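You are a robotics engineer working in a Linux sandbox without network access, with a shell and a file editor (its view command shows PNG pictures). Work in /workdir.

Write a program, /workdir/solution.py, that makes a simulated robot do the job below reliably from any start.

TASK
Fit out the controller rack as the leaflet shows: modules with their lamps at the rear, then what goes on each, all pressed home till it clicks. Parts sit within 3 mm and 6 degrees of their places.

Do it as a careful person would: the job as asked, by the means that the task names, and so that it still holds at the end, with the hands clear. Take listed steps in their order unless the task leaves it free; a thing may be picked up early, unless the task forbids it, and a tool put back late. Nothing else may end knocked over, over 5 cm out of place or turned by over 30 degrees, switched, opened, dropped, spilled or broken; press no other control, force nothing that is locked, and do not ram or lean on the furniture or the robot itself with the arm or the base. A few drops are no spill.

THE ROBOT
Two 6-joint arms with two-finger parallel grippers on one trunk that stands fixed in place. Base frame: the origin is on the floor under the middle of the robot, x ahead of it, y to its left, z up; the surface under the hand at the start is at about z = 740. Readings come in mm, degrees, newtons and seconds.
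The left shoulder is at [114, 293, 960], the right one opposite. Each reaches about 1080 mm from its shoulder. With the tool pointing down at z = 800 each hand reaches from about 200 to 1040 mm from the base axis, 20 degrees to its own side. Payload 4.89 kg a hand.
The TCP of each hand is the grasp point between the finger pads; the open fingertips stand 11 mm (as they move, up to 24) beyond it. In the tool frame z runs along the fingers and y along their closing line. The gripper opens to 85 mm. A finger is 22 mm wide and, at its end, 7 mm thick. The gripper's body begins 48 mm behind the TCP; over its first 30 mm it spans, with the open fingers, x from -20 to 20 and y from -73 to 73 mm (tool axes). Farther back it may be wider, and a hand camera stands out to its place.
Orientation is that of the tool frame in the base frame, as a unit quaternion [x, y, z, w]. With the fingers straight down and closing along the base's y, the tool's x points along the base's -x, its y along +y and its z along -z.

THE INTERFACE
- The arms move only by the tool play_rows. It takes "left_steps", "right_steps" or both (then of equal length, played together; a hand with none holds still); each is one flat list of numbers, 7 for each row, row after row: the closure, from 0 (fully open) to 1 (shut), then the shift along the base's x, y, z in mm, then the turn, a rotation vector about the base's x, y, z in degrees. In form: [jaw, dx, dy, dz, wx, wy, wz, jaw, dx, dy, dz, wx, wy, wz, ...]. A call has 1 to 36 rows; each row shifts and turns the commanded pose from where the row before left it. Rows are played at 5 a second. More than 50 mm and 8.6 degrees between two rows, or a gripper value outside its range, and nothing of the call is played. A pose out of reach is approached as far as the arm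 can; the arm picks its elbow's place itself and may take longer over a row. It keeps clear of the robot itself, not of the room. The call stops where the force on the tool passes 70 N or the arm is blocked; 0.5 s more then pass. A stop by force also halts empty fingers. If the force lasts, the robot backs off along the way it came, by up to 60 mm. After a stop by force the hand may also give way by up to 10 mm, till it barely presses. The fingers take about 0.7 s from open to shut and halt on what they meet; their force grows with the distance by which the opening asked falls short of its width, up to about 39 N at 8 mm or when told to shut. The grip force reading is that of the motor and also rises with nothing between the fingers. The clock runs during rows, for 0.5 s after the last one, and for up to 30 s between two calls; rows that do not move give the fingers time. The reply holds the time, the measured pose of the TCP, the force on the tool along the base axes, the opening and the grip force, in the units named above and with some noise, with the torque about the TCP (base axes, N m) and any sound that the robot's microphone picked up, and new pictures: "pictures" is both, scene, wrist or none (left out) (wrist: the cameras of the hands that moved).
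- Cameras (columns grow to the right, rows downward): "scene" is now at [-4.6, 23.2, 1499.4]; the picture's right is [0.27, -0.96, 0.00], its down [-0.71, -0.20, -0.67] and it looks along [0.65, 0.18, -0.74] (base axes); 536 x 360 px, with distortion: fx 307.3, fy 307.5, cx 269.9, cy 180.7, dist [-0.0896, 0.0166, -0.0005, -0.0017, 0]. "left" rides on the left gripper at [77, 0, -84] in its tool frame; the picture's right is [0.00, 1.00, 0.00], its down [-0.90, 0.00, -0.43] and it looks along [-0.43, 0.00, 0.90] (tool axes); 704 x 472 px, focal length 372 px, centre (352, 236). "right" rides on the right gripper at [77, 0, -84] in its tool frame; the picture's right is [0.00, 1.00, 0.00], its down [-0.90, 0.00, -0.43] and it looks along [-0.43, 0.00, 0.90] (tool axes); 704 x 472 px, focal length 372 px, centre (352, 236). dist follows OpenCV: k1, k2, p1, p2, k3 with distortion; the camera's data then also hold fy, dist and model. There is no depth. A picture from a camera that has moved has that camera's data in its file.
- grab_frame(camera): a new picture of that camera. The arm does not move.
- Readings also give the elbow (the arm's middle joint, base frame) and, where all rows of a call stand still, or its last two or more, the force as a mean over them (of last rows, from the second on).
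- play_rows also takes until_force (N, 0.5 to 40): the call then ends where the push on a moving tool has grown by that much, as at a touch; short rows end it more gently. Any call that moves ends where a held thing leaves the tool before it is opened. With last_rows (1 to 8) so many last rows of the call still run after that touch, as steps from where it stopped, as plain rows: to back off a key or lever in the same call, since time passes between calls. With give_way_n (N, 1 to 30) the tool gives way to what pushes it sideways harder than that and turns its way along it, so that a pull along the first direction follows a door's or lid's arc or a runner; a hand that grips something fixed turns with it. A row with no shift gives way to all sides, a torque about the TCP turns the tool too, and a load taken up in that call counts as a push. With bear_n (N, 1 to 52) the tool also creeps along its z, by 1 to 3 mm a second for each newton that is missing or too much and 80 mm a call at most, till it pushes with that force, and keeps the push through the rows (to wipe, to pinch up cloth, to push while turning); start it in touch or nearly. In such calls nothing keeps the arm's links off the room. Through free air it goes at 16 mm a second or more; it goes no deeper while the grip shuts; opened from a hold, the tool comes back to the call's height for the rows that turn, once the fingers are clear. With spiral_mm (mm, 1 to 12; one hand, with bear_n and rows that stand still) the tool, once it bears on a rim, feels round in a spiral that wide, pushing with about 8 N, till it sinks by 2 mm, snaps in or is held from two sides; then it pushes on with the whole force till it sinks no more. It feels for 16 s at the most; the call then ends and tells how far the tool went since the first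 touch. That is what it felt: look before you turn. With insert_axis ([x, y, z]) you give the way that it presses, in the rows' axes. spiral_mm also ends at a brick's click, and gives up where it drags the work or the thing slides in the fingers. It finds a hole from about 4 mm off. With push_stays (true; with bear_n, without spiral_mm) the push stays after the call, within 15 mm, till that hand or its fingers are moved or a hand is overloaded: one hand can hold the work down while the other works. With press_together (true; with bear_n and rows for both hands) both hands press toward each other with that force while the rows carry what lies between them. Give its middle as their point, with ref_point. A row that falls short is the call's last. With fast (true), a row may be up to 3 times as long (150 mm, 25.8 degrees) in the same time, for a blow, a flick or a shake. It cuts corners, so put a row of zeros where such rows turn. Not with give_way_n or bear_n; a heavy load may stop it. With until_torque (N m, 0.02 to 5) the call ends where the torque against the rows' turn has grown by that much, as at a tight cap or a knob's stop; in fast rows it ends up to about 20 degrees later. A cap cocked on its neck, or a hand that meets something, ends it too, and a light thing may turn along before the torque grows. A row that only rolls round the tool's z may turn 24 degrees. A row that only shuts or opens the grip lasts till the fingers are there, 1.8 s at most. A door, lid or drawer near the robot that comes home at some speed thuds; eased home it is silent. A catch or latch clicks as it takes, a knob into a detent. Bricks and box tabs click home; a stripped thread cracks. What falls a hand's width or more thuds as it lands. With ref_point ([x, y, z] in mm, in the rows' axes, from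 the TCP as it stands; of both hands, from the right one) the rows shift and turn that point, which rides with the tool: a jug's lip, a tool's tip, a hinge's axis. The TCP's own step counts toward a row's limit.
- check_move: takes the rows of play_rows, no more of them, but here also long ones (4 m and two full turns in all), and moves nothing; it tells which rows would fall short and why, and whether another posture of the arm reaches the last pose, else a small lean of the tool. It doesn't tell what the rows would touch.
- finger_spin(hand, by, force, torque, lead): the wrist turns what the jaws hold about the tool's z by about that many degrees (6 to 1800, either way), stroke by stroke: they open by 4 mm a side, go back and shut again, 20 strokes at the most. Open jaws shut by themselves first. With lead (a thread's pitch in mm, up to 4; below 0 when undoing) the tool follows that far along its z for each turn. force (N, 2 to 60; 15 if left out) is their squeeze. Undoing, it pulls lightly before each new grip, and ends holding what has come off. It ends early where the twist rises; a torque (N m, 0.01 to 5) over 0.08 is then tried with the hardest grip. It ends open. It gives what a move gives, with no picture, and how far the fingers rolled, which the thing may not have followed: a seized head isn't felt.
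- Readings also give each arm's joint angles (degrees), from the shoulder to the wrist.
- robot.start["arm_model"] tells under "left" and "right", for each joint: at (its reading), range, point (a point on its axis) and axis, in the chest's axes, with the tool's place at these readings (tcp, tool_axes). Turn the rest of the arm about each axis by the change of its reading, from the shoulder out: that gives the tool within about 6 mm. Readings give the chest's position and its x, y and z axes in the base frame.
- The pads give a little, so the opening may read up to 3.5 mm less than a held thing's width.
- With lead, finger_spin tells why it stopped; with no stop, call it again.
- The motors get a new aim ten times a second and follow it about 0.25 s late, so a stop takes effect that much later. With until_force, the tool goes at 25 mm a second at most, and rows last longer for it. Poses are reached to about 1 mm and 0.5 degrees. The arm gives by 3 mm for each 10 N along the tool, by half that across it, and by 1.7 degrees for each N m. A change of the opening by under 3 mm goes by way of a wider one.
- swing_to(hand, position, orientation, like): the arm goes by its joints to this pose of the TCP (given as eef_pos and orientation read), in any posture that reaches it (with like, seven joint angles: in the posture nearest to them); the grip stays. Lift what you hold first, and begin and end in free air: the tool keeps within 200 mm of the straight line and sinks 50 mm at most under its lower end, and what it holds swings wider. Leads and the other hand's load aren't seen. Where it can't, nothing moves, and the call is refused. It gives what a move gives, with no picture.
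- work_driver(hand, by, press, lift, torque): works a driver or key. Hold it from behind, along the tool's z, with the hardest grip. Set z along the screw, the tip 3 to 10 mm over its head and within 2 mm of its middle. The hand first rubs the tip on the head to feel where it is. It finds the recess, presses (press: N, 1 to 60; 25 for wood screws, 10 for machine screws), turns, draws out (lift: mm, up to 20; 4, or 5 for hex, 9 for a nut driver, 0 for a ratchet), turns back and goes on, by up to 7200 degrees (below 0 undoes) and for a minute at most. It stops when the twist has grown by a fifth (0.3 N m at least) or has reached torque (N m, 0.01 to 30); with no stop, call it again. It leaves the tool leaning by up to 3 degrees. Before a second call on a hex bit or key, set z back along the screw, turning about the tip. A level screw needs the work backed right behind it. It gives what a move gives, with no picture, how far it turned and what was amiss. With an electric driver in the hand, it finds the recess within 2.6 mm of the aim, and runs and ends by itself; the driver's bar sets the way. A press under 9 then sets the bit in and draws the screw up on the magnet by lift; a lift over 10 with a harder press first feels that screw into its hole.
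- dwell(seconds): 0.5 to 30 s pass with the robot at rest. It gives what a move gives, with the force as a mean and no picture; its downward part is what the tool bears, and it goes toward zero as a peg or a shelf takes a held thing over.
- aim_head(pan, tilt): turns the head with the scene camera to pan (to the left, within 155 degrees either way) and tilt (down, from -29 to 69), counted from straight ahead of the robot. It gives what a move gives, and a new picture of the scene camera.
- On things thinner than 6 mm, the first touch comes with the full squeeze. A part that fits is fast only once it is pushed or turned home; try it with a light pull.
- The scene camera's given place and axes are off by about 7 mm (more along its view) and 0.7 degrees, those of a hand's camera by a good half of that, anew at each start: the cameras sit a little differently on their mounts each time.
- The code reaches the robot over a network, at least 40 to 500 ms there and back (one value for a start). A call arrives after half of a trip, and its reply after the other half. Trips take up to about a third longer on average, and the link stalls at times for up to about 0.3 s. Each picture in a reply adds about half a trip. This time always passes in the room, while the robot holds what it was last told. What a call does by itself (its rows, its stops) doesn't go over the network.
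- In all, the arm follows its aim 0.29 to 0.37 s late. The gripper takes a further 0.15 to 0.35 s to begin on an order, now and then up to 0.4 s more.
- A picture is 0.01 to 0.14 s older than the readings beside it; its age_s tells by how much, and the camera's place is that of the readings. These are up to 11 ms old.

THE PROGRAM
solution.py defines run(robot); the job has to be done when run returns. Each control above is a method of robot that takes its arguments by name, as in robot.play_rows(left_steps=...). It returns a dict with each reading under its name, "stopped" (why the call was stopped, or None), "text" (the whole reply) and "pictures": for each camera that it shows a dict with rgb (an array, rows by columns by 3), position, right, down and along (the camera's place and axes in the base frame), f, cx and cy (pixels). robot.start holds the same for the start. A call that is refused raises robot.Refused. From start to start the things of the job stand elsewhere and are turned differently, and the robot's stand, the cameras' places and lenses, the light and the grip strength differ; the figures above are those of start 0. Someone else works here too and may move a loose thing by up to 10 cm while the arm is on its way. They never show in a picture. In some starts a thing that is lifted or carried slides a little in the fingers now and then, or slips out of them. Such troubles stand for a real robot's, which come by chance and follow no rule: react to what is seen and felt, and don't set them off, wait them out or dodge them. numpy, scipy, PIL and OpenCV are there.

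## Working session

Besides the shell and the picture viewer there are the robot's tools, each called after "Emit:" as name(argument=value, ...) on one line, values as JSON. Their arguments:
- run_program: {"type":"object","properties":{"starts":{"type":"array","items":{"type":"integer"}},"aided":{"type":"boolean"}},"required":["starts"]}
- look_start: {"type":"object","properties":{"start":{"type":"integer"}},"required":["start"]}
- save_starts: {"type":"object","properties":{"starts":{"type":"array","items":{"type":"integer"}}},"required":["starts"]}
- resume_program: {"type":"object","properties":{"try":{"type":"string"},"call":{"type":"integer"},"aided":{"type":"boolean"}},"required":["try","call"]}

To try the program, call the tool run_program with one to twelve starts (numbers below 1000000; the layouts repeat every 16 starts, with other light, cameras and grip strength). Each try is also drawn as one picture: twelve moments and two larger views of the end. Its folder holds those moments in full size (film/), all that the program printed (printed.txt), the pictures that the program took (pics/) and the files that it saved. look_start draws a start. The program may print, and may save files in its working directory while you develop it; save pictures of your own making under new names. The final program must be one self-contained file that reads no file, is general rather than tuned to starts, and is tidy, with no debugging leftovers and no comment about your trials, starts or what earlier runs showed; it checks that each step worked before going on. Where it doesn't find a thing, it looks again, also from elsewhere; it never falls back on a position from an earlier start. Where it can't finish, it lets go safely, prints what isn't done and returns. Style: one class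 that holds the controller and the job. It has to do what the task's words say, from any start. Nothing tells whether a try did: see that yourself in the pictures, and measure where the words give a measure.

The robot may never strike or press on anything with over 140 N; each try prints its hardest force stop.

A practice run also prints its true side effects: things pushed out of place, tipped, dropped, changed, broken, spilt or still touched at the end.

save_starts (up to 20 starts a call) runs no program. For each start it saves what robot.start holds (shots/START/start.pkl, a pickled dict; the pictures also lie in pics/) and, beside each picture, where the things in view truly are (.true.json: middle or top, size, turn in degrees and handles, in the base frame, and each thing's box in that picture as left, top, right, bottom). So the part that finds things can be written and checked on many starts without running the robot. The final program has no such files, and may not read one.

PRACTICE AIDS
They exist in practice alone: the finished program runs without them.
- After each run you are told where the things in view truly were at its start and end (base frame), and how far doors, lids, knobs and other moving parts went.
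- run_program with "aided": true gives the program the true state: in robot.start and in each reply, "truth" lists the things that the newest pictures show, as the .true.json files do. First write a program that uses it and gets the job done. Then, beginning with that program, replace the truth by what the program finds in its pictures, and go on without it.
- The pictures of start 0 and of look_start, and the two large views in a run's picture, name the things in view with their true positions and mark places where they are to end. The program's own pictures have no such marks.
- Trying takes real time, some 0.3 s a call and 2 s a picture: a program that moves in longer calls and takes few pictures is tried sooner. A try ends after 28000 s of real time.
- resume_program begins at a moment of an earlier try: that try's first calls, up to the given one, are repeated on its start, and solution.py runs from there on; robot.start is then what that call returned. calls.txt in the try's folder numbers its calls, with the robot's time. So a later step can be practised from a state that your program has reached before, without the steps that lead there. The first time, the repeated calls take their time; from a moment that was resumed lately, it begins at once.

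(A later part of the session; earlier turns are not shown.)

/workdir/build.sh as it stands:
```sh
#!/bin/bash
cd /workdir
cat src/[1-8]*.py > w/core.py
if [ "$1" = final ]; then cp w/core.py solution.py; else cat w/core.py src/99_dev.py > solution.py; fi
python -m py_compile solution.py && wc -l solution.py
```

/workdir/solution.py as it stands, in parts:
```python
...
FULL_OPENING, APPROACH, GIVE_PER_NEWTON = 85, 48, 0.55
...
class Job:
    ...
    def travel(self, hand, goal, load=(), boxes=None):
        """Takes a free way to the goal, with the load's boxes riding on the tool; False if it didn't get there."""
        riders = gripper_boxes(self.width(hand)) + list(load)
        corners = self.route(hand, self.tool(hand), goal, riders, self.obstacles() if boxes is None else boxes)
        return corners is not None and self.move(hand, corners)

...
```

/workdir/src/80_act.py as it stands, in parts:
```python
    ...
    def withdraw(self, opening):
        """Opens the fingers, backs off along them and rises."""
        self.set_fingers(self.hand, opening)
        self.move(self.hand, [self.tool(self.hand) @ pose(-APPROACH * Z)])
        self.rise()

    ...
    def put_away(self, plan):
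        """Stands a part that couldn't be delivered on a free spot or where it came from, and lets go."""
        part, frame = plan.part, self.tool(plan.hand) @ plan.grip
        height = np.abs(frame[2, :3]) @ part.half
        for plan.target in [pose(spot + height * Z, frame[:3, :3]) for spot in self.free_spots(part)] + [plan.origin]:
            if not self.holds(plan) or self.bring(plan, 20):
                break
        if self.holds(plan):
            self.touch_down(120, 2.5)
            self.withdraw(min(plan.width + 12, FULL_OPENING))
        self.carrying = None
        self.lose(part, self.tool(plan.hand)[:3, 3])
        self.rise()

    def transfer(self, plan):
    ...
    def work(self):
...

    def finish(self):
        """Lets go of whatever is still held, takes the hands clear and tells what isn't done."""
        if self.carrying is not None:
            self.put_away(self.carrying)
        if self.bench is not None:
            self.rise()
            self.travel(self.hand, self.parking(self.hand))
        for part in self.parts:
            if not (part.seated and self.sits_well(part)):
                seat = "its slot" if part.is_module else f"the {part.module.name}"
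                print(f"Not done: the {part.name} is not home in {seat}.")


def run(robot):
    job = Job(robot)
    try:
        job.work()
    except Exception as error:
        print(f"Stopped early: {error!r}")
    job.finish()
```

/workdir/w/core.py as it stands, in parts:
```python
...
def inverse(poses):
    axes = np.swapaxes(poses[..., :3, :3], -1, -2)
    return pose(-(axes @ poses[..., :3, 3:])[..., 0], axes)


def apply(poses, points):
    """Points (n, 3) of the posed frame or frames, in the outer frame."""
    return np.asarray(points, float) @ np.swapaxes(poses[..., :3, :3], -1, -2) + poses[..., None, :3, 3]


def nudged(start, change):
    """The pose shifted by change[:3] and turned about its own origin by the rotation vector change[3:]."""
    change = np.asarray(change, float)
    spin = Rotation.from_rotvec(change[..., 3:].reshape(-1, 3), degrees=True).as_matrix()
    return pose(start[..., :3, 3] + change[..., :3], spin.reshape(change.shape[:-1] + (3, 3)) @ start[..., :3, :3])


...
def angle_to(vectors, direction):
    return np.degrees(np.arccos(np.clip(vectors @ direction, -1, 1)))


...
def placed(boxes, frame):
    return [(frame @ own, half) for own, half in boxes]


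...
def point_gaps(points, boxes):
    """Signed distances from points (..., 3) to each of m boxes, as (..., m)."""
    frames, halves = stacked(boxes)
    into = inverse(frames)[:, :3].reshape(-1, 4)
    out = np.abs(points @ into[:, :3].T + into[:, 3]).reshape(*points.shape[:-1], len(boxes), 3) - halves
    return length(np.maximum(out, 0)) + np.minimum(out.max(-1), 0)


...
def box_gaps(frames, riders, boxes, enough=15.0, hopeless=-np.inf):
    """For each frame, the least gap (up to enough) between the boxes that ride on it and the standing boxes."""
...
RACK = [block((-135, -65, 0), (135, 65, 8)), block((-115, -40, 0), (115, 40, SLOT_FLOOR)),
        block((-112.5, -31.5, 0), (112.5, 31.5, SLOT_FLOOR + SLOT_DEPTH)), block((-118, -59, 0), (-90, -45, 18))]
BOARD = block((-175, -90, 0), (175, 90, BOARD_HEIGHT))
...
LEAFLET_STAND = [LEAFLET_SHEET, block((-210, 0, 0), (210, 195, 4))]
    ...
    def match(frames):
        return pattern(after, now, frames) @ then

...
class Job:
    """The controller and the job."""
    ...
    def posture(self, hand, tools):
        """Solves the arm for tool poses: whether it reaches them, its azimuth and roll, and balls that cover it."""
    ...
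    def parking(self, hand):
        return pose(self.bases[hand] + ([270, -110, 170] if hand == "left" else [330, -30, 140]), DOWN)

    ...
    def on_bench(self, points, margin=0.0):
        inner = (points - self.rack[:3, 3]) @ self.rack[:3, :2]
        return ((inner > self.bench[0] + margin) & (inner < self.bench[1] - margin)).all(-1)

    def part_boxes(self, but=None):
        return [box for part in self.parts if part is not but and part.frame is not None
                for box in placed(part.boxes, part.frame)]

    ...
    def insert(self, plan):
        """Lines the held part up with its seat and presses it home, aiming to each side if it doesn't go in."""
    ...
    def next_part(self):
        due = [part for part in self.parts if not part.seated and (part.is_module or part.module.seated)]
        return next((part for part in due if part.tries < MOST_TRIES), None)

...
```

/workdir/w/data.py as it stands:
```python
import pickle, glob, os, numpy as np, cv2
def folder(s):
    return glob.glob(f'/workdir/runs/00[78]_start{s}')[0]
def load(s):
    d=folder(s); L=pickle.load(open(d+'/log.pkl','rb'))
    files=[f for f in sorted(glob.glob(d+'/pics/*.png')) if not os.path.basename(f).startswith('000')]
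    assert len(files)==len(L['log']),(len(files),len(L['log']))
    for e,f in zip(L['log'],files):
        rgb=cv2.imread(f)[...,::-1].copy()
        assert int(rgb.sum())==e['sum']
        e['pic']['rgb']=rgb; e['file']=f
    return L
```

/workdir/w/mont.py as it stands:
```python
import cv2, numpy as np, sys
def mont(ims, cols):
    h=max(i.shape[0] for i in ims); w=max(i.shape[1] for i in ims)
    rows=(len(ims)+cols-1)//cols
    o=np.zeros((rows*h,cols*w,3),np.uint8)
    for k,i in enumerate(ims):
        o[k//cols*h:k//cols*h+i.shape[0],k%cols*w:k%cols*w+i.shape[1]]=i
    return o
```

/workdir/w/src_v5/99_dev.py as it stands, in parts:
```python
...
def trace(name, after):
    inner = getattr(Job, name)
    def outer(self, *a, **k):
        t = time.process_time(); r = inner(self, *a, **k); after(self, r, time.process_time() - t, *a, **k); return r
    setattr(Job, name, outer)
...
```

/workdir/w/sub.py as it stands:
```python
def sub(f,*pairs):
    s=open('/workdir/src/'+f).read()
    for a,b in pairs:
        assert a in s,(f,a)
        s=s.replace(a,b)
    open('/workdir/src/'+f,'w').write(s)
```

```bash
cd /workdir && cat > w/t34.py <<'E'
import glob,re,os,collections
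tot=collections.Counter(); lost=collections.Counter()
for d in sorted(glob.glob('/workdir/runs/01[3-8]_start*')+glob.glob('/workdir/runs/024_start*')):
    if '017' in d: continue
    try: L=open(d+'/trace.txt').read().splitlines()
    except: continue
    plan=None; picked=False; n=0; notes=[]
    for l in L:
        if ' plan t ' in l: plan=l.split(' plan t ')[1]; picked=False
        elif 'pick True' in l: picked=True; name=' '.join(plan.split()[1:3]); tot[name]+=1; n+=1; t0=float(l.split()[0]); gf=l.split('gf ')[1].split()[0]
        elif 'DROPPING' in l: picked=False
        elif picked and 'left the tool' in l:
            lost[name]+=1; picked=False; notes.append('   #%d DROP after %.1fs gf %s %s'%(n,float(l.split()[0])-t0,gf,plan[4:130]))
        elif picked and '  grip ' in l:
            m=re.search(r'\[([-\d.]+), ([-\d.]+), ([-\d.]+)\]',l); v=[float(x) for x in m.groups()]
            if max(abs(v[0]),abs(v[1]))>2.5: notes.append('   #%d slide %s gf %s %s'%(n,v,gf,plan[4:130]))
            picked='x' if picked else picked
    if notes: print(os.path.basename(d),n); print('\n'.join(dict.fromkeys(notes)))
print(tot,lost)
E
python w/t34.py | cut -c1-175 | head -120
```

```text
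013_start10 14
   #2 DROP after 6.7s gf 33.6 processor module left HOME cost 3.3 w 56 open 72 rel 66 askew 0 tilt 0/0 at [0.0, 0.0, 2.0] target [644.0, -103.0, 795.0]
   #9 slide [0.1, 2.8, 0.0] gf 33.6 terminal block left HOME cost 4.8 w 34 open 50 rel 44 askew 0 tilt 19/0 at [0.0, 0.0, -0.0] target [639.0, -175.0, 837.0]
   #10 DROP after 7.1s gf 34.1 terminal block left HOME cost 4.2 w 34 open 50 rel 44 askew 0 tilt 0/0 at [0.0, 0.0, -2.0] target [639.0, -204.0, 837.0]
   #12 slide [-0.1, 3.3, 0.0] gf 33.1 terminal block left HOME cost 4.4 w 34 open 50 rel 44 askew 0 tilt 0/0 at [0.0, 0.0, -0.0] target [639.0, -232.0, 837.0]
013_start5 16
   #2 DROP after 6.1s gf 21.4 processor module left HOME cost 3.2 w 56 open 72 rel 66 askew 0 tilt 0/0 at [0.0, 0.0, -6.0] target [545.0, -102.0, 794.0]
013_start7 14
   #2 slide [0.0, 5.0, -0.6] gf 28.7 processor module left HOME cost 3.2 w 56 open 72 rel 66 askew 0 tilt 0/0 at [0.0, 0.0, -6.0] target [645.0, -102.0, 795.0]
   #3 DROP after 11.8s gf 28.6 input module left bench cost 4.1 w 56 open 72 rel 66 askew 90 tilt 0/0 at [-3.0, 0.0, 0.0] target [467.0, -143.0, 751.0]
   #8 slide [0.1, 6.4, 0.1] gf 28.5 analogue module left HOME cost 3.6 w 56 open 72 rel 66 askew 0 tilt 0/0 at [0.0, 0.0, 2.0] target [645.0, -204.0, 795.0]
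013_start8 12
   #2 slide [-0.5, 6.8, -0.1] gf 33.6 processor module left HOME cost 3.3 w 56 open 72 rel 66 askew 0 tilt 9/0 at [0.0, 0.0, -6.0] target [644.0, -54.0, 795.0]
   #3 slide [1.5, 22.1, 1.9] gf 33.7 input module left HOME cost 3.4 w 56 open 72 rel 66 askew 0 tilt 0/0 at [0.0, 0.0, 2.0] target [645.0, -97.0, 795.0]
014_start18 23
   #3 DROP after 4.5s gf 32.4 input module left HOME cost 3.4 w 56 open 72 rel 66 askew 0 tilt 0/0 at [0.0, 0.0, 2.0] target [695.0, -146.0, 795.0]
   #4 slide [0.6, 5.9, 0.5] gf 32.7 input module left HOME cost 3.4 w 56 open 72 rel 66 askew 0 tilt 0/0 at [0.0, 0.0, 2.0] target [695.0, -146.0, 795.0]
   #8 slide [1.4, 5.2, -0.2] gf 32.5 analogue module right HOME cost 4.3 w 56 open 72 rel 66 askew 15 tilt 15/15 at [-1.0, 0.0, -4.0] target [694.0, -204.0, 794.0]
   #16 DROP after 8.6s gf 33.1 memory cartridge left HOME cost 3.5 w 10 open 26 rel 20 askew 0 tilt 0/0 at [0.0, 0.0, -0.0] target [690.0, -102.0, 837.0]
   #17 slide [-0.0, 3.1, 6.4] gf 33.3 memory cartridge left bench cost 12.1 w 22 open 38 rel 32 askew 45 tilt 45/45 at [0.0, 4.0, -2.0] target [533.0, -46.0, 751.0]
   #17 DROP after 11.5s gf 33.3 memory cartridge left bench cost 12.1 w 22 open 38 rel 32 askew 45 tilt 45/45 at [0.0, 4.0, -2.0] target [533.0, -46.0, 751.0]
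   #19 DROP after 7.2s gf 32.7 memory cartridge left bench cost 11.5 w 22 open 38 rel 32 askew 30 tilt 60/30 at [0.0, -6.0, -1.0] target [517.0, -70.0, 751.0
014_start19 14
   #1 slide [-0.0, 5.1, 0.2] gf 31.6 power module left HOME cost 3.2 w 44 open 60 rel 54 askew 0 tilt 0/0 at [0.0, 0.0, -6.0] target [594.0, 2.0, 794.0]
014_start23 16
   #2 slide [0.2, 7.0, 1.7] gf 34.7 processor module left HOME cost 3.2 w 56 open 72 rel 66 askew 0 tilt 0/0 at [0.0, 0.0, -6.0] target [645.0, -102.0, 795.0]
   #5 slide [0.0, 3.9, 0.7] gf 34.8 input module left HOME cost 3.3 w 56 open 72 rel 66 askew 0 tilt 0/0 at [0.0, 0.0, 2.0] target [645.0, -146.0, 795.0]
   #5 slide [0.2, 10.6, 1.6] gf 34.8 input module left HOME cost 3.3 w 56 open 72 rel 66 askew 0 tilt 0/0 at [0.0, 0.0, 2.0] target [645.0, -146.0, 795.0]
014_start25 14
   #1 slide [0.1, 6.1, -0.5] gf 21.3 power module left HOME cost 3.2 w 44 open 60 rel 54 askew 0 tilt 0/0 at [0.0, 0.0, -6.0] target [746.0, -48.0, 794.0]
   #5 slide [1.6, 5.9, 3.5] gf 20.8 analogue module right HOME cost 4.3 w 56 open 72 rel 66 askew 15 tilt 15/15 at [-1.0, 0.0, -4.0] target [745.0, -204.0, 794.0]
   #7 DROP after 2.9s gf 20.8 counter module right HOME cost 4.3 w 56 open 72 rel 66 askew 0 tilt 0/0 at [0.0, 0.0, 2.0] target [745.0, -233.0, 794.0]
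014_start28 12
   #1 slide [0.0, 3.4, -0.4] gf 40.6 power module left HOME cost 3.2 w 44 open 60 rel 54 askew 0 tilt 0/0 at [0.0, 0.0, -6.0] target [645.0, -48.0, 795.0]
   #3 slide [0.0, 10.5, 0.2] gf 40.4 input module left HOME cost 3.4 w 56 open 72 rel 66 askew 0 tilt 0/0 at [0.0, 0.0, 2.0] target [645.0, -147.0, 795.0]
   #4 slide [1.0, 3.8, 0.2] gf 40.2 output module left HOME cost 3.7 w 56 open 72 rel 66 askew 15 tilt 15/15 at [-1.0, 0.0, -4.0] target [645.0, -176.0, 795.0]
   #5 slide [-0.0, 5.1, 0.1] gf 40.8 analogue module left HOME cost 3.7 w 56 open 72 rel 66 askew 0 tilt 0/0 at [0.0, 0.0, 9.0] target [645.0, -204.0, 795.0]
   #6 slide [0.0, 6.6, 0.3] gf 41.1 counter module left HOME cost 3.7 w 56 open 72 rel 66 askew 0 tilt 0/0 at [0.0, 0.0, 9.0] target [645.0, -233.0, 795.0]
014_start29 13
   #1 slide [-0.0, 4.5, 0.9] gf 27.3 power module left HOME cost 3.2 w 44 open 60 rel 54 askew 0 tilt 0/0 at [0.0, 0.0, -6.0] target [596.0, 52.0, 794.0]
014_start30 13
   #3 DROP after 4.5s gf 37.6 input module left HOME cost 3.3 w 56 open 72 rel 66 askew 0 tilt 0/0 at [0.0, 0.0, 2.0] target [644.0, -97.0, 795.0]
   #6 slide [1.0, 4.0, -0.1] gf 37.8 analogue module left HOME cost 3.6 w 56 open 72 rel 66 askew 15 tilt 15/15 at [-1.0, 0.0, -4.0] target [645.0, -154.0, 795.0]
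016_start20 31
   #3 DROP after 4.9s gf 24.8 input module left HOME cost 3.4 w 56 open 72 rel 66 askew 0 tilt 0/0 at [0.0, 0.0, 2.0] target [694.0, -47.0, 795.0]
   #5 slide [1.9, 4.0, -0.0] gf 24.5 input module left bench cost 7.6 w 56 open 72 rel 66 askew 45 tilt 45/45 at [0.0, 0.0, 0.0] target [532.0, 60.0, 771.0]
016_start22 23
   #15 slide [-0.0, 3.2, 0.3] gf 39.9 terminal block left HOME cost 4.2 w 34 open 50 rel 44 askew 0 tilt 0/0 at [2.0, 0.0, -2.0] target [690.0, -175.0, 837.0]
016_start24 20
   #3 DROP after 6.1s gf 22.5 power module left HOME cost 3.8 w 56 open 72 rel 66 askew 0 tilt 0/0 at [0.0, 0.0, -6.0] target [645.0, 2.0, 795.0]
   #6 slide [-1.8, 20.6, -3.0] gf 22.4 processor module left HOME cost 3.3 w 56 open 72 rel 66 askew 0 tilt 9/0 at [0.0, 0.0, -6.0] target [645.0, -53.0, 795.0]
   #7 DROP after 4.1s gf 22.6 input module left HOME cost 3.3 w 56 open 72 rel 66 askew 0 tilt 0/0 at [0.0, 0.0, 2.0] target [645.0, -97.0, 795.0]
   #8 slide [0.1, 3.1, 0.6] gf 22.1 input module left HOME cost 3.3 w 56 open 72 rel 66 askew 0 tilt 0/0 at [0.0, 0.0, 2.0] target [645.0, -97.0, 795.0]
016_start26 29
   #9 slide [0.1, 6.7, 0.0] gf 25.7 analogue module left HOME cost 3.6 w 56 open 72 rel 66 askew 0 tilt 0/0 at [0.0, 0.0, 2.0] target [646.0, -204.0, 795.0]
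   #18 DROP after 5.5s gf 25.6  power connector left bench cost 4.3 w 24 open 40 rel 34 askew 90 tilt 0/0 at [-3.0, 0.0, 6.0] target [484.0, -38.0, 747.0]
016_start27 23
   #2 slide [-0.0, 5.2, -0.3] gf 20.2 processor module left HOME cost 3.2 w 56 open 72 rel 66 askew 0 tilt 0/0 at [0.0, 0.0, -6.0] target [596.0, -103.0, 794.0]
   #11 DROP after 4.6s gf 19.8 counter module left HOME cost 3.7 w 56 open 72 rel 66 askew 0 tilt 0/0 at [0.0, 0.0, 9.0] target [596.0, -233.0, 794.0]
   #20 DROP after 6.4s gf 20.3 memory cartridge left HOME cost 3.4 w 10 open 26 rel 20 askew 0 tilt 0/0 at [0.0, 0.0, -0.0] target [590.0, -103.0, 836.0]
016_start35 27
   #4 slide [0.0, 6.0, 0.5] gf 28.4 power module left HOME cost 3.2 w 44 open 60 rel 54 askew 0 tilt 0/0 at [0.0, 0.0, -6.0] target [595.0, 2.0, 795.0]
   #13 slide [-1.3, 4.7, -0.1] gf 28.5 analogue module left HOME cost 3.6 w 56 open 72 rel 66 askew 15 tilt 15/15 at [-1.0, 0.0, -4.0] target [595.0, -154.0, 795.0]
   #22 DROP after 5.0s gf 28.5 memory cartridge left HOME cost 3.4 w 10 open 26 rel 20 askew 0 tilt 0/0 at [0.0, 0.0, -0.0] target [590.0, -53.0, 837.0]
   #25 DROP after 5.4s gf 28.8 power connector left HOME cost 3.4 w 14 open 30 rel 24 askew 0 tilt 0/0 at [0.0, 0.0, -0.0] target [590.0, 2.0, 837.0]
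018_start98 17
   #1 slide [-0.1, 5.9, 0.5] gf 25.2 power module left HOME cost 3.2 w 44 open 60 rel 54 askew 0 tilt 0/0 at [0.0, 0.0, -6.0] target [696.0, -48.0, 795.0]
   #8 slide [0.1, 9.4, 0.6] gf 25.7 counter module left bench cost 3.3 w 56 open 72 rel 66 askew 0 tilt 0/0 at [0.0, 0.0, -6.0] target [534.0, -111.0, 771.0]
024_start101 16
   #8 DROP after 4.4s gf 22.0 terminal block right bench cost 10.7 w 34 open 50 rel 44 askew 60 tilt 30/60 at [2.0, 0.0, 1.0] target [375.0, -135.0, 752.0]
024_start223 16
   #8 DROP after 6.0s gf 24.8 terminal block left HOME cost 4.9 w 34 open 50 rel 44 askew 15 tilt 15/15 at [6.0, 0.0, 1.0] target [690.0, -96.0, 837.0]
024_start241 15
   #6 slide [1.0, 3.7, -0.6] gf 25.5 analogue module right HOME cost 4.3 w 56 open 72 rel 66 askew 15 tilt 15/15 at [-1.0, 0.0, -4.0] target [744.0, -154.0, 794.0]
024_start260 13
   #4 slide [1.3, 9.1, 2.5] gf 27.9 output module left HOME cost 3.6 w 56 open 72 rel 66 askew 15 tilt 15/15 at [-1.0, 0.0, -4.0] target [694.0, -75.0, 795.0]
   #8 slide [0.0, 2.7, 0.1] gf 28.0 terminal block left HOME cost 4.0 w 34 open 50 rel 44 askew 0 tilt 0/0 at [0.0, 0.0, -2.0] target [689.0, -76.0, 837.0]
   #10 DROP after 6.1s gf 27.7 terminal block left HOME cost 4.1 w 34 open 50 rel 44 askew 0 tilt 0/0 at [0.0, 0.0, -2.0] target [689.0, -133.0, 837.0]
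024_start263 18
   #5 slide [0.2, 6.2, 1.3] gf 19.7 input module left HOME cost 3.4 w 56 open 72 rel 66 askew 0 tilt 0/0 at [0.0, 0.0, 2.0] target [645.0, -146.0, 795.0]
   #9 DROP after 4.3s gf 19.7 terminal block left HOME cost 3.5 w 12 open 28 rel 22 askew 0 tilt 0/0 at [0.0, 0.0, 1.0] target [640.0, -146.0, 837.0]
   #13 DROP after 2.8s gf 19.5 terminal block left HOME cost 4.2 w 34 open 50 rel 44 askew 0 tilt 0/0 at [0.0, 0.0, -2.0] target [640.0, -233.0, 837.0]
024_start288 15
   #7 DROP after 8.2s gf 30.8 terminal block left bench cost 10.0 w 34 open 50 rel 44 askew 60 tilt 30/60 at [2.0, 0.0, 1.0] target [433.0, -40.0, 751.0]
   #8 DROP after 12.3s gf 30.3 terminal block left bench cost 10.0 w 34 open 50 rel 44 askew 60 tilt 30/60 at [2.0, 0.0, 1.0] target [433.0, -40.0, 751.0]
   #11 slide [0.7, 3.0, -0.0] gf 30.5 terminal block left HOME cost 5.0 w 34 open 50 rel 44 askew 15 tilt 15/15 at [-6.0, 0.0, 1.0] target [591.0, -176.0, 837.0]
Counter({'terminal block': 228, 'memory cartridge': 69, 'power connector': 64, 'input module': 63, 'output module': 61, 'counter module': 59, 'processor module': 54, 'power mo
```

```bash
cd /workdir && cat > w/t35.py <<'E'
import glob,re,os,collections
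R=collections.defaultdict(list)
for d in sorted(glob.glob('/workdir/runs/01[3-8]_start*')+glob.glob('/workdir/runs/024_start*')):
    try: L=open(d+'/trace.txt').read().splitlines()
    except: continue
    plan=None; picked=False
    for l in L:
        if ' plan t ' in l: plan=l.split(' plan t ')[1]; picked=False
        elif 'pick True' in l: picked=True; out='ok'
        elif 'DROPPING' in l: picked=False
        elif picked and 'left the tool' in l: out='DROP'
        elif picked and ' transfer ' in l:
            picked=False
            if 'False' in l and out=='ok': out='fail'
            m=re.match(r'\S+ (\w+ \w+) \w+ (\w+) cost \S+ w (\d+) .*askew (\d+) tilt (\S+) at (\[.*?\])',plan)
            if 'module' not in m[1]: R[(m[1],m[3],m[4],m[6].replace('-0.0','0.0'))].append(out if out=='ok' else out+':'+os.path.basename(d))
for k in sorted(R): print(k,R[k].count('ok'),[x for x in R[k] if x!='ok'])
E
python w/t35.py
```

```text
('memory cartridge', '10', '0', '[0.0, 0.0, -5.0]') 1 []
('memory cartridge', '10', '0', '[0.0, 0.0, 0.0]') 39 ['DROP:014_start18', 'DROP:016_start27', 'DROP:016_start35']
('memory cartridge', '10', '0', '[0.0, 0.0, 1.0]') 6 ['fail:013_start15']
('memory cartridge', '10', '15', '[-2.0, 0.0, 1.0]') 3 []
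('memory cartridge', '10', '15', '[1.0, 0.0, 2.0]') 1 []
('memory cartridge', '10', '180', '[0.0, 0.0, 5.0]') 11 []
('memory cartridge', '10', '45', '[-1.0, 0.0, 1.0]') 1 []
('memory cartridge', '10', '45', '[1.0, 0.0, 1.0]') 1 []
('memory cartridge', '10', '90', '[1.0, 0.0, 0.0]') 1 []
('memory cartridge', '10', '90', '[5.0, 0.0, 0.0]') 1 []
('memory cartridge', '22', '30', '[0.0, -6.0, -1.0]') 0 ['DROP:014_start18']
('memory cartridge', '22', '45', '[0.0, -4.0, -2.0]') 3 []
('memory cartridge', '22', '45', '[0.0, 4.0, -2.0]') 1 ['DROP:014_start18']
('memory cartridge', '22', '90', '[0.0, -2.0, 11.0]') 1 []
('memory cartridge', '22', '90', '[0.0, 2.0, 0.0]') 1 []
('memory cartridge', '22', '90', '[0.0, 2.0, 11.0]') 2 []
('power connector', '14', '0', '[0.0, 0.0, 0.0]') 35 ['DROP:016_start35']
('power connector', '14', '0', '[0.0, 0.0, 1.0]') 2 []
('power connector', '14', '15', '[0.0, -1.0, 3.0]') 1 []
('power connector', '14', '15', '[0.0, -2.0, 1.0]') 2 []
('power connector', '14', '15', '[0.0, 2.0, 1.0]') 1 []
('power connector', '14', '15', '[0.0, 8.0, 0.0]') 1 []
('power connector', '14', '180', '[0.0, 0.0, 5.0]') 10 []
('power connector', '14', '30', '[0.0, -11.0, 4.0]') 0 ['DROP:017_start43']
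('power connector', '22', '90', '[3.0, 0.0, 0.0]') 1 []
('power connector', '24', '0', '[0.0, 0.0, 1.0]') 0 ['fail:016_start35']
('power connector', '24', '15', '[-4.0, 0.0, 2.0]') 1 []
('power connector', '24', '15', '[4.0, 0.0, 0.0]') 1 []
('power connector', '24', '15', '[4.0, 0.0, 2.0]') 1 []
('power connector', '24', '180', '[-2.0, 0.0, 5.0]') 1 []
('power connector', '24', '30', '[-5.0, 0.0, 3.0]') 2 []
('power connector', '24', '30', '[-7.0, 0.0, 4.0]') 1 []
('power connector', '24', '45', '[-3.0, 0.0, 1.0]') 1 []
('power connector', '24', '45', '[-7.0, 0.0, 2.0]') 2 []
('power connector', '24', '45', '[7.0, 0.0, 2.0]') 1 []
('power connector', '24', '60', '[-1.0, 0.0, 1.0]') 1 []
('power connector', '24', '60', '[1.0, 0.0, 1.0]') 6 []
('power connector', '24', '90', '[-3.0, 0.0, 6.0]') 0 ['DROP:016_start26']
('terminal block', '12', '0', '[0.0, -2.0, 0.0]') 1 []
('terminal block', '12', '0', '[0.0, -2.0, 4.0]') 1 []
('terminal block', '12', '0', '[0.0, 0.0, -2.0]') 1 []
('terminal block', '12', '0', '[0.0, 0.0, 0.0]') 37 []
('terminal block', '12', '0', '[0.0, 0.0, 1.0]') 6 ['DROP:024_start263']
('terminal block', '12', '15', '[0.0, -1.0, -2.0]') 2 []
('terminal block', '12', '15', '[0.0, -1.0, 3.0]') 1 []
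('terminal block', '12', '15', '[0.0, 2.0, -1.0]') 1 []
('terminal block', '12', '15', '[0.0, 3.0, 3.0]') 1 []
('terminal block', '12', '180', '[0.0, 0.0, 5.0]') 11 []
('terminal block', '22', '90', '[-1.0, 0.0, 0.0]') 3 []
('terminal block', '22', '90', '[1.0, 0.0, 0.0]') 6 []
('terminal block', '34', '0', '[-2.0, 0.0, -2.0]') 1 []
('terminal block', '34', '0', '[-2.0, 0.0, 0.0]') 1 []
('terminal block', '34', '0', '[-4.0, 0.0, -2.0]') 2 []
('terminal block', '34', '0', '[-4.0, 0.0, 0.0]') 1 []
('terminal block', '34', '0', '[-8.0, 0.0, -2.0]') 1 []
('terminal block', '34', '0', '[0.0, 0.0, -2.0]') 82 ['DROP:013_start10', 'DROP:024_start260', 'DROP:024_start263']
('terminal block', '34', '0', '[0.0, 0.0, 0.0]') 16 []
('terminal block', '34', '0', '[0.0, 0.0, 1.0]') 5 []
('terminal block', '34', '0', '[2.0, 0.0, -2.0]') 3 []
('terminal block', '34', '0', '[2.0, 0.0, 1.0]') 1 []
('terminal block', '34', '0', '[4.0, 0.0, -2.0]') 2 []
('terminal block', '34', '105', '[-1.0, 0.0, 8.0]') 1 []
('terminal block', '34', '105', '[0.0, 0.0, 11.0]') 1 []
('terminal block', '34', '15', '[-4.0, 0.0, 0.0]') 3 []
('terminal block', '34', '15', '[-4.0, 0.0, 2.0]') 2 []
('terminal block', '34', '15', '[-6.0, 0.0, 1.0]') 5 []
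('terminal block', '34', '15', '[-6.0, 0.0, 2.0]') 2 []
('terminal block', '34', '15', '[-8.0, 0.0, -3.0]') 1 []
('terminal block', '34', '15', '[0.0, 0.0, 1.0]') 1 []
('terminal block', '34', '15', '[4.0, 0.0, 2.0]') 3 []
('terminal block', '34', '15', '[6.0, 0.0, -2.0]') 1 []
('terminal block', '34', '15', '[6.0, 0.0, 1.0]') 5 ['DROP:024_start223']
('terminal block', '34', '30', '[-5.0, 0.0, -3.0]') 1 []
('terminal block', '34', '30', '[-6.0, 0.0, -2.0]') 5 []
('terminal block', '34', '30', '[6.0, 0.0, -2.0]') 8 []
('terminal block', '34', '30', '[7.0, 0.0, -3.0]') 1 []
('terminal block', '34', '30', '[7.0, 0.0, 4.0]') 1 []
('terminal block', '34', '45', '[-4.0, 0.0, -1.0]') 1 []
('terminal block', '34', '45', '[3.0, 0.0, 0.0]') 1 []
('terminal block', '34', '45', '[4.0, 0.0, -1.0]') 4 []
('terminal block', '34', '45', '[5.0, 0.0, 1.0]') 1 []
('terminal block', '34', '60', '[-2.0, 0.0, 1.0]') 4 []
('terminal block', '34', '60', '[2.0, 0.0, 1.0]') 5 ['DROP:024_start101', 'DROP:024_start288', 'DROP:024_start288']
('terminal block', '34', '90', '[-1.0, 0.0, 0.0]') 1 []
('terminal block', '34', '90', '[-2.0, 0.0, 4.0]') 1 []
('terminal block', '34', '90', '[-2.0, 0.0, 6.0]') 1 []
('terminal block', '34', '90', '[1.0, 0.0, 0.0]') 1 []
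```

```bash
cd /workdir && python - <<'E'
import pickle,numpy as np
D=pickle.load(open('runs/024_start288/log.pkl','rb'))
for i in list(range(256,262))+list(range(280,287))+list(range(299,312)):
    n,k,r=D['log'][i]; st=k.get('left_steps')
    print(i+1,n,len(st)//7 if st else '',r['clock'],r['left_eef_pos'],r['left_grip_width'],r['left_grasp_force'],r['left_force'],(r.get('stopped') or '')[:40],list(r['pictures']))
E
```

```text
257 play_rows 3 533.8 [687.9, 403.8, 768.6] 33.8 30.8 [-0.1, 0.7, 0.7]  []Traceback (most recent call last):
  File "<stdin>", line 5, in <module>
KeyError: 'clock'
```

```bash
cd /workdir && python - <<'E'
import pickle,numpy as np
D=pickle.load(open('runs/024_start288/log.pkl','rb'))
for i in list(range(256,262))+list(range(280,287))+list(range(299,316)):
    n,k,r=D['log'][i]; st=k.get('left_steps')
    if st: print(i+1,n,len(st)//7,r['clock'],r['left_eef_pos'],r['left_grip_width'],r['left_grasp_force'],r['left_force'],(r.get('stopped') or '')[:40])
    else: print(i+1,n)
E
awk '$1>=619 && $1<=720' runs/024_start288/trace.txt | grep -v shift | cut -c1-200; ls runs/024_start288/pics | sed -n 130,175p | grep png | tr '\n' ' '
```

```text
257 play_rows 3 533.8 [687.9, 403.8, 768.6] 33.8 30.8 [-0.1, 0.7, 0.7] 
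258 grab_frame
259 play_rows 2 535.5 [686.7, 405.0, 790.0] 33.8 30.5 [0.0, -0.6, -0.5] 
260 play_rows 22 541.0 [446.0, -23.0, 786.8] 0.3 24.9 [-0.8, -0.8, 0.2] 
261 play_rows 3 542.0 [446.5, -22.8, 787.2] 0.3 24.3 [0.2, -0.7, -0.4] stopped in row 1 (left hand): the held t
262 play_rows 3 543.7 [448.5, -21.4, 857.1] 0.3 25.8 [0.1, -0.8, 0.8] 
281 play_rows 3 591.2 [488.0, 32.7, 766.9] 34.2 30.3 [0.1, 0.4, 0.5] 
282 grab_frame
283 play_rows 2 592.9 [488.0, 32.8, 788.9] 34.2 30.9 [0.2, 0.0, -0.2] 
284 play_rows 36 601.1 [445.5, -21.1, 810.2] 34.2 30.8 [0.1, 0.3, -0.5] 
285 play_rows 2 602.4 [444.8, -19.0, 784.1] 25.1 2.0 [0.1, 0.1, 0.1] 
286 play_rows 3 603.5 [444.8, -18.7, 784.9] 0.0 24.0 [-0.2, 0.0, -0.3] stopped in row 2 (left hand): the held t
287 play_rows 3 605.2 [443.9, -19.0, 857.2] 0.0 24.2 [0.0, 0.0, -0.2] 
300 play_rows 19 644.5 [476.4, 16.4, 786.6] 50.4 0.1 [0.3, -0.1, 0.0] 
301 grab_frame
302 play_rows 5 648.6 [448.8, -18.9, 763.8] 50.4 0.1 [0.3, -0.9, 0.2] 
303 play_rows 1 649.7 [451.7, -18.0, 763.0] 50.4 0.1 [0.1, 0.2, -0.5] 
304 play_rows 1 650.8 [450.3, -17.5, 762.9] 50.4 0.1 [0.0, 0.7, -0.3] 
305 play_rows 3 652.7 [449.8, -17.7, 762.9] 33.9 30.7 [-0.3, -0.4, -0.7] 
306 grab_frame
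307 play_rows 2 654.4 [451.2, -18.2, 783.7] 33.9 30.6 [0.2, 0.5, -0.7] 
308 play_rows 24 660.2 [422.9, -22.2, 792.5] 33.9 30.6 [-0.4, 0.0, 0.0] 
309 grab_frame
310 play_rows 2 662.7 [424.0, -25.0, 792.5] 33.9 30.5 [0.4, 0.2, -0.4] 
311 play_rows 2 664.7 [423.9, -24.7, 770.7] 33.9 30.5 [0.0, -0.6, 0.3] 
312 play_rows 1 665.8 [423.8, -24.8, 770.8] 33.9 30.4 [-0.2, 0.2, -0.4] 
313 play_rows 1 666.9 [424.2, -25.9, 771.9] 33.9 30.5 [-0.2, 0.1, 0.5] 
314 play_rows 1 668.0 [424.0, -25.1, 772.0] 33.9 30.6 [0.8, 0.2, 0.4] 
315 play_rows 7 669.9 [423.8, -25.1, 769.3] 33.9 30.8 [-0.7, 0.2, 0.2] stopped in row 6 (left hand): the force 
316 play_rows 1 671.0 [423.9, -25.0, 769.3] 33.9 30.1 [-0.5, -1.1, 0.4] 
 619.4 c294 p78   fit terminal block [441.0, -33.0, 746.0] yaw -138 tilt 90 q 0.94 ev 1.75
 619.4 c294 p78 surveyed t 4 []
 628.2 c298 p80   fit terminal block [441.0, -32.0, 746.0] yaw -129 tilt 90 q 0.96 ev 2.21
 628.2 c298 p80 plan t 8.3 terminal block left bench cost 10.0 w 34 open 50 rel 44 askew 30 tilt 60/30 at [6.0, 0.0, -2.0] target [433.0, -40.0, 751.0]
 644.5 c301 p81   confirm True terminal block [441.0, -33.0, 746.0] yaw 57 tilt 90 sup 0.94
 652.7 c306 p82   pick True w 33.9 gf 30.7 ([0.2, 0.0, 0.2, 0.0, -0.0, 0.0], 'terminal block [440.0, -32.0, 746.0] yaw 145 tilt 90')
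 660.2 c309 p83   grip True t 0.9 match 0.74 [-0.1, -0.1, -0.8] terminal block [433.0, -37.0, 775.0] yaw 120 tilt 1
 668.0 c314 p83   line True [0.2, 0.0, 0.6, -0.1, -0.1, 0.1]
 669.9 c315 p83    ! {'until_force': 3} the force on the tool changed by as much [] [423.8, -25.1, 769.3] [-0.7, 0.2, 0.2] 33.9
 675.9 c319 p83 transfer terminal block True 
 684.0 c324 p85   fit terminal block [433.0, -39.0, 751.0] yaw -61 tilt 0 q 0.96 ev 2.10
 684.0 c324 p85 plan t 6.1 terminal block left HOME cost 3.5 w 12 open 28 rel 22 askew 0 tilt 0/0 at [0.0, 0.0, -0.0] target [591.0, -147.0, 837.0]
 695.5 c327 p86   confirm True terminal block [433.0, -40.0, 751.0] yaw -60 tilt 0 sup 0.94
 702.6 c331 p87   pick True w 11.9 gf 30.2 ([-0.3, 0.0, 0.3, 0.0, 0.4, 0.0], 'terminal block [433.0, -39.0, 751.0] yaw -60 tilt 0')
 708.6 c335 p88   grip True t 0.6 match 0.86 [0.0, 0.1, 0.1] terminal block [593.0, -143.0, 878.0] yaw -90 tilt 0
 716.4 c340 p88   line True [-0.3, 0.2, -0.6, 0.2, -0.0, 0.4]
 719.4 c342 p88     feel [0.0, 0.0, 0.0, 0.0, 0.0, 0.5] F [2.8, 1.7, 0.0] at [-0.6, -0.6, 1.1]
260_left.png 279_left.png 281_left.png 284_left.png 287_left.png 290_left.png 294_left.png 302_left.png 304_left.png 306_left.png 308_left.png 310_left.png 314_left.png 320_left.png 329_left.png 331_left.png 333_left.png 335_left.png 337_left.png 341_left.png 346_left.png 349_left.png 363_left.png 
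```

```bash
cd /workdir && cat w/t9.py; ls w; python - <<'E'
import json
for s in range(200,216):
    T=json.load(open(f'shots/{s}/pics/000_scene.true.json'))
    T=T if isinstance(T,list) else T.get('things',T)
    if s==200: print(T[:2])
E
```

```text
from off import *
def show_plan(p):
    if p is None: return 'NONE'
    return '%s %s %s c%.1f w%.0f o%.0f r%.0f ask%.0f tilt %.0f/%.0f tip %s' % (p.part.name[:8], p.hand[0], 'HOME' if p.home else 'bench', p.cost, p.width, p.opening, p.release,
        angle_to(p.grasp[:3, 2], -Z), angle_to((p.part.frame @ p.grasp)[:3, 2], -Z), angle_to((p.target @ p.grasp)[:3, 2], -Z), (p.grasp[:3, 3] + tip_reach(p.width) * p.grasp[:3, 2]).round(0)+0)
for s in map(int,sys.argv[1:]):
    st=pickle.load(open(f'/workdir/shots/{s}/start.pkl','rb')); j=Job(Record(start=st)); j.heading=0.; j.hand='left'
    S=pickle.load(open(f'/tmp/state{s}.pkl','rb'))
    for p,F in zip(j.parts,S.pop('frames')):
        p.frame=F; p.oriented=True
        if F is not None and not p.is_module and s!=7 and 'cart' in p.name or (F is not None and F[2,2]<-.9): V=F@p.alike; p.frame=V[V[:,2,2].argmax()]
    j.__dict__.update(S); out=[]; t=time.time(); n=0
    for p in j.parts:
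        for k in range(4):
            if p.frame is None or p.seated: break
            pl=j.plan(p); n+=1
            if pl is None or not pl.home or pl.cost>5.5 or pl.hand=='right': out.append(('' if pl and pl.part is p else 'for %s: '%p.name)+show_plan(pl))
            if pl is None: break
            pl.part.frame=pl.target; pl.part.seated=pl.home; j.hand=pl.hand
    print(s,'t %.0f n %d'%(time.time()-t,n),*['\n    '+o for o in out],flush=True)
a.out
a.png
b.out
b.png
ba.py
base.py
c.png
c1.py
c2.py
c3.py
c4.py
col.pkl
collect.py
core.py
d.png
data.py
ext.png
ext2.png
geo.py
ghost.png
grips.py
hist.py
ik.py
ins.py
leaf16.png
left.png
m1.py
m2.py
m3.py
mem.py
mont.py
o1.txt
o2.txt
off.py
ov.png
pads.png
plate.png
r37.out
r38.out
replay.py
right.png
rk.py
rl.py
sh1.out
sh2.out
shadow.py
src_v3
src_v4
src_v5
sub.py
t0.png
t1.py
t10.py
t11.py
t12.py
t13.png
t13.py
t14.py
t15.py
t16.py
t17.py
t18.py
t19.py
t2.py
t20.py
t21.py
t22.py
t23.py
t24.py
t25.py
t26.py
t27.py
t28.py
t29.py
t3.png
t3.py
t30.py
t31.py
t32.py
t33.py
t34.py
t35.py
t4.py
t5.png
t5.py
t5a.out
t5b.out
t6.py
t7.py
t8.py
t9.py
t9_0.out
t9_1.out
t9_2.out
t9_3.out
t9_4.out
t9_5.out
t9_6.out
t9_7.out
tv.py
x1.py
x2.py
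[{'name': 'power module', 'centre': [849.0, 393.0, 774.0], 'size': [44.0, 56.0, 68.0], 'yaw': 70.0, 'tilt': 0, 'foot_top_z': [740.0, 808.0], 'box': [238, 129, 253, 150]}, {'name': 'processor module', 'centre': [754.0, 139.0, 778.0], 'size': [52.0, 56.0, 68.0], 'yaw': 1.0, 'tilt': 10, 'foot_top_z': [740.0, 816.0], 'box': [286, 152, 304, 172]}]
```

```bash
cd /workdir && ls /tmp/state*.pkl; cat w/off.py | head -30; python - <<'E'
import pickle,sys
sys.path.insert(0,'w')
S=pickle.load(open('/tmp/state3.pkl','rb')); print(S.keys())
E
```

```text
/tmp/state0.pkl
/tmp/state1.pkl
/tmp/state10.pkl
/tmp/state11.pkl
/tmp/state12.pkl
/tmp/state13.pkl
/tmp/state14.pkl
/tmp/state15.pkl
/tmp/state2.pkl
/tmp/state3.pkl
/tmp/state4.pkl
/tmp/state5.pkl
/tmp/state6.pkl
/tmp/state7.pkl
/tmp/state8.pkl
/tmp/state9.pkl
import sys,time; sys.path.insert(0,'/workdir/w')
exec(compile(open('/workdir/w/core.py').read(),'/workdir/w/core.py','exec'))
from data import *
from mont import mont
def setup(s):
    L=load(s); st=pickle.load(open(f'/workdir/shots/{s}/start.pkl','rb')); j=Job(Record(start=st))
    V=[j.view_of(e['h'],e['pic']) for e in L['log']]
    for h in ('right','left'):
        sg=[(v,rack_in(v,740)) for v,e in zip(V,L['log']) if e['h']==h]
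        j.calibrate(h,[x for x in sg if x[1]])
    j.heading=0.
    for v,e in zip(V,L['log']): j.mounted(v); v.tag=e['tag']
    return L,j,V,st
def yaw(F): return np.degrees(np.arctan2(F[1,0],F[0,0]))
def draw(v,boxes,col=(255,255,255),im=None):
    im=np.clip(v.rgb,0,255).astype(np.uint8) if im is None else im
    for F,h in boxes:
        uv=np.clip(project(v,apply(F,CORNERS*h)),-3000,3000)
        for a,b in EDGES: cv2.line(im,tuple((uv[a]*16).astype(int)),tuple((uv[b]*16).astype(int)),col,1,cv2.LINE_AA,4)
    return im
def compare(p,T):
    c=p.frame[:3,3]+(3*p.frame[:3,2] if p.is_module else 0)
    t=min([t for t in T if t['name']==p.name],key=lambda t:length(c-t['centre']))
    dy=wrapped(yaw(p.frame)-t['yaw']); dy=dy if p.is_module else wrapped(2*dy)/2
    return c-t['centre'],dy,angle_to(p.frame[:3,2],Z),t['tilt']
dict_keys(['frames', 'rack', 'racks', 'level', 'bench', 'board', 'leaflet', 'bare', 'clutter'])
```

```bash
cd /workdir && cat > w/t36.py <<'E'
from rl import *
def show_plan(p):
    if p is None: return 'NONE'
    return '%s %s %s c%.1f w%.0f ask%.0f tilt %.0f/%.0f' % (p.part.name[:8], p.hand[0], 'HOME' if p.home else 'bench', p.cost, p.width,
        angle_to(p.grasp[:3, 2], -Z), angle_to((p.part.frame @ p.grasp)[:3, 2], -Z), angle_to((p.target @ p.grasp)[:3, 2], -Z))
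ST=[pickle.load(open(f'/tmp/state{s}.pkl','rb')) for s in range(16)]
def build(seed):
    R=np.random.default_rng(seed); s=seed%16
    st=pickle.load(open(f'/workdir/shots/{s}/start.pkl','rb')); j=Job(Record(start=st)); j.heading=0.; j.hand='left'
    S=dict(ST[s]); S.pop('frames'); j.__dict__.update(S)
    arm=j.posture('left',j.parking('left')[None]); j.wall=min(j.bench[0][0],(apply(inverse(j.rack),arm.centres[0])[:,0]-arm.radii).min()-45)
    fixed=placed(RACK,j.rack)+placed(LEAFLET_STAND,j.leaflet)
    for i,p in enumerate(j.parts):
        for _ in range(400):
            o=ST[R.integers(16)]
            k=R.choice([n for n,q in enumerate(j.parts) if (q.half==p.half).all()])
            F=o['frames'][k]
            if F is None: continue
            if 'cart' in p.name or F[2,2]<-.9: V=F@p.alike; F=V[V[:,2,2].argmax()] if not p.is_module else F
            F=j.rack@inverse(o['rack'])@F
            low=F[2,3]-np.abs(F[2,:3])@p.half-j.level
            flat=np.abs(F[2,:3]).max()>.995
            if flat and R.random()<.7: F=nudged(F,[*R.normal(0,12,2),0,0,0,R.uniform(-180,180)])
            if flat and low<4 and box_gaps(F[None],p.boxes,placed([BOARD],j.board))[0]<1: continue
            if flat and low>4 and point_gaps(F[:3,3]*(1,1,0)+(j.level+4)*Z,placed([(BOARD[0],BOARD[1]+(0,0,30))],j.board))[0]>-5: continue
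            if box_gaps(F[None],p.boxes,fixed+j.part_boxes())[0]>4 and j.on_bench(F[:3,3],25): break
        p.frame=F; p.oriented=True
    return j
if __name__=='__main__':
  for seed in range(int(sys.argv[1]),int(sys.argv[2])):
    j=build(seed); out=[]; t=time.time(); n=0; bad=0
    while (p:=j.next_part()) is not None:
        p.tries+=1; pl=j.plan(p); n+=1
        if pl is None:
            out.append('NONE %s at %s up %s'%(p.name,p.frame[:3,3].round(),p.frame[2,:3].round(1)))
            p.bias=j.random.normal(0,.4,(3,3)); p.tries+=3; continue
        if pl.part is not p or pl.cost>12: out.append(('' if pl.part is p else 'for %s: '%p.name)+show_plan(pl))
        pl.part.frame=pl.target; pl.part.seated=pl.home; j.hand=pl.hand
    print(seed,'t %.0f n %d'%(time.time()-t,n),'OK' if all(p.seated for p in j.parts) else 'STUCK',*['\n    '+o for o in out],flush=True)
E
(OMP_NUM_THREADS=1 nohup python w/t36.py 0 32 > w/t36a.out 2>&1 &) ; (OMP_NUM_THREADS=1 nohup python w/t36.py 32 64 > w/t36b.out 2>&1 &); sleep 560; cat w/t36a.out w/t36b.out
```

```text
0 t 39 n 15 OK
1 t 27 n 14 OK
2 t 22 n 12 OK
3 t 23 n 12 OK
4 t 24 n 13 OK
5 t 37 n 13 OK
6 t 44 n 14 OK
7 t 28 n 13 OK
8 t 29 n 14 OK
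9 t 30 n 13 OK
10 t 32 n 12 OK
11 t 31 n 12 OK
12 t 30 n 13 OK
13 t 25 n 12 OK
14 t 23 n 12 OK
15 t 33 n 13 OK
16 t 51 n 16 OK 
    memory c l bench c12.2 w22 ask45 tilt 45/45
32 t 28 n 12 OK
33 t 21 n 12 OK
34 t 21 n 12 OK
35 t 24 n 12 OK
36 t 25 n 12 OK
37 t 34 n 13 OK
38 t 58 n 16 OK
39 t 40 n 14 OK
40 t 29 n 12 OK
41 t 24 n 12 OK
42 t 48 n 14 OK
43 t 30 n 13 OK
44 t 40 n 14 OK
45 t 27 n 12 OK
46 t 23 n 13 OK
47 t 32 n 13 OK
```

```bash
cd /workdir && ls runs/024_start288; sed -n 258,263p runs/024_start288/calls.txt | cut -c1-250; grep -c "left the tool" runs/024_start288/calls.txt; sleep 480; cat w/t36a.out w/t36b.out | grep -v " OK *$"; wc -l w/t36?.out
```

```text
calls.txt
film
film.png
log.pkl
pics
printed.txt
solution.py
trace.txt
258 534.0 s grab_frame
259 535.5 s play_rows
260 541.0 s play_rows
261 542.0 s play_rows
262 543.7 s play_rows
263 546.0 s play_rows
0
    memory c l bench c12.2 w22 ask45 tilt 45/45
  33 w/t36a.out
  32 w/t36b.out
  65 total
```

```bash
cd /workdir && cp -r src w/src_v6 && python - <<'E'
import sys; sys.path.insert(0,'w')
from sub import sub
sub('80_act.py',
('''            self.withdraw(min(plan.width + 12, FULL_OPENING))
        self.carrying = None
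''','''            self.withdraw(min(plan.width + 12, FULL_OPENING))
        else:
            print(f"The {part.name} has slipped from the fingers.")
        self.carrying = None
'''),
('''    def finish(self):
        """Lets go of whatever is still held, takes the hands clear and tells what isn't done."""
''','''    def clear_away(self):
        """Lets go of whatever is still held and takes the hands clear."""
'''),
('''            self.travel(self.hand, self.parking(self.hand))
        for part in self.parts:
''','''            self.travel(self.hand, self.parking(self.hand))

    def report(self):
        """Tells what isn't done."""
        for part in self.parts:
'''),
('''    try:
        job.work()
    except Exception as error:
        print(f"Stopped early: {error!r}")
    job.finish()
''','''    for stage in (job.work, job.clear_away):
        try:
            stage()
        except Exception as error:
            print(f"Stopped early: {error!r}")
    job.report()
'''))
E
./build.sh final; awk 'length>120' solution.py | wc -l; python -m pyflakes solution.py 2>&1 | head; python -c "import solution; print('ok')"; grep -nE "open\(|pickle|truth|start [0-9]|TODO|debug" solution.py; grep -n "print(" solution.py; tail -45 solution.py
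```

```text
1659 solution.py
0
python3.13: No module named pyflakes
ok
1521:            print(f"The {part.name} has slipped from the fingers.")
1649:                print(f"Not done: the {part.name} is not home in {seat}.")
1658:            print(f"Stopped early: {error!r}")
            if plan is not None and plan.part is not part:
                plan = self.plan(part) if self.examine(plan.part) else None
            if plan is None or not self.transfer(plan):
                return False
        if part.seated:
            self.secure()
        return True

    def next_part(self):
        due = [part for part in self.parts if not part.seated and (part.is_module or part.module.seated)]
        return next((part for part in due if part.tries < MOST_TRIES), None)

    def work(self):
        if not self.find_rack() or not any([self.calibrate_hand("right"), self.calibrate_hand("left")]):
            return
        self.survey()
        while (part := self.next_part()) is not None:
            part.tries += 1
            if not self.advance(part) and part.tries > 1:
                part.bias = self.random.normal(0, 0.4, (3, 3))

    def clear_away(self):
        """Lets go of whatever is still held and takes the hands clear."""
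        if self.carrying is not None:
            self.put_away(self.carrying)
        if self.bench is not None:
            self.rise()
            self.travel(self.hand, self.parking(self.hand))

    def report(self):
        """Tells what isn't done."""
        for part in self.parts:
            if not (part.seated and self.sits_well(part)):
                seat = "its slot" if part.is_module else f"the {part.module.name}"
                print(f"Not done: the {part.name} is not home in {seat}.")


def run(robot):
    job = Job(robot)
    for stage in (job.work, job.clear_away):
        try:
            stage()
        except Exception as error:
            print(f"Stopped early: {error!r}")
    job.report()
```

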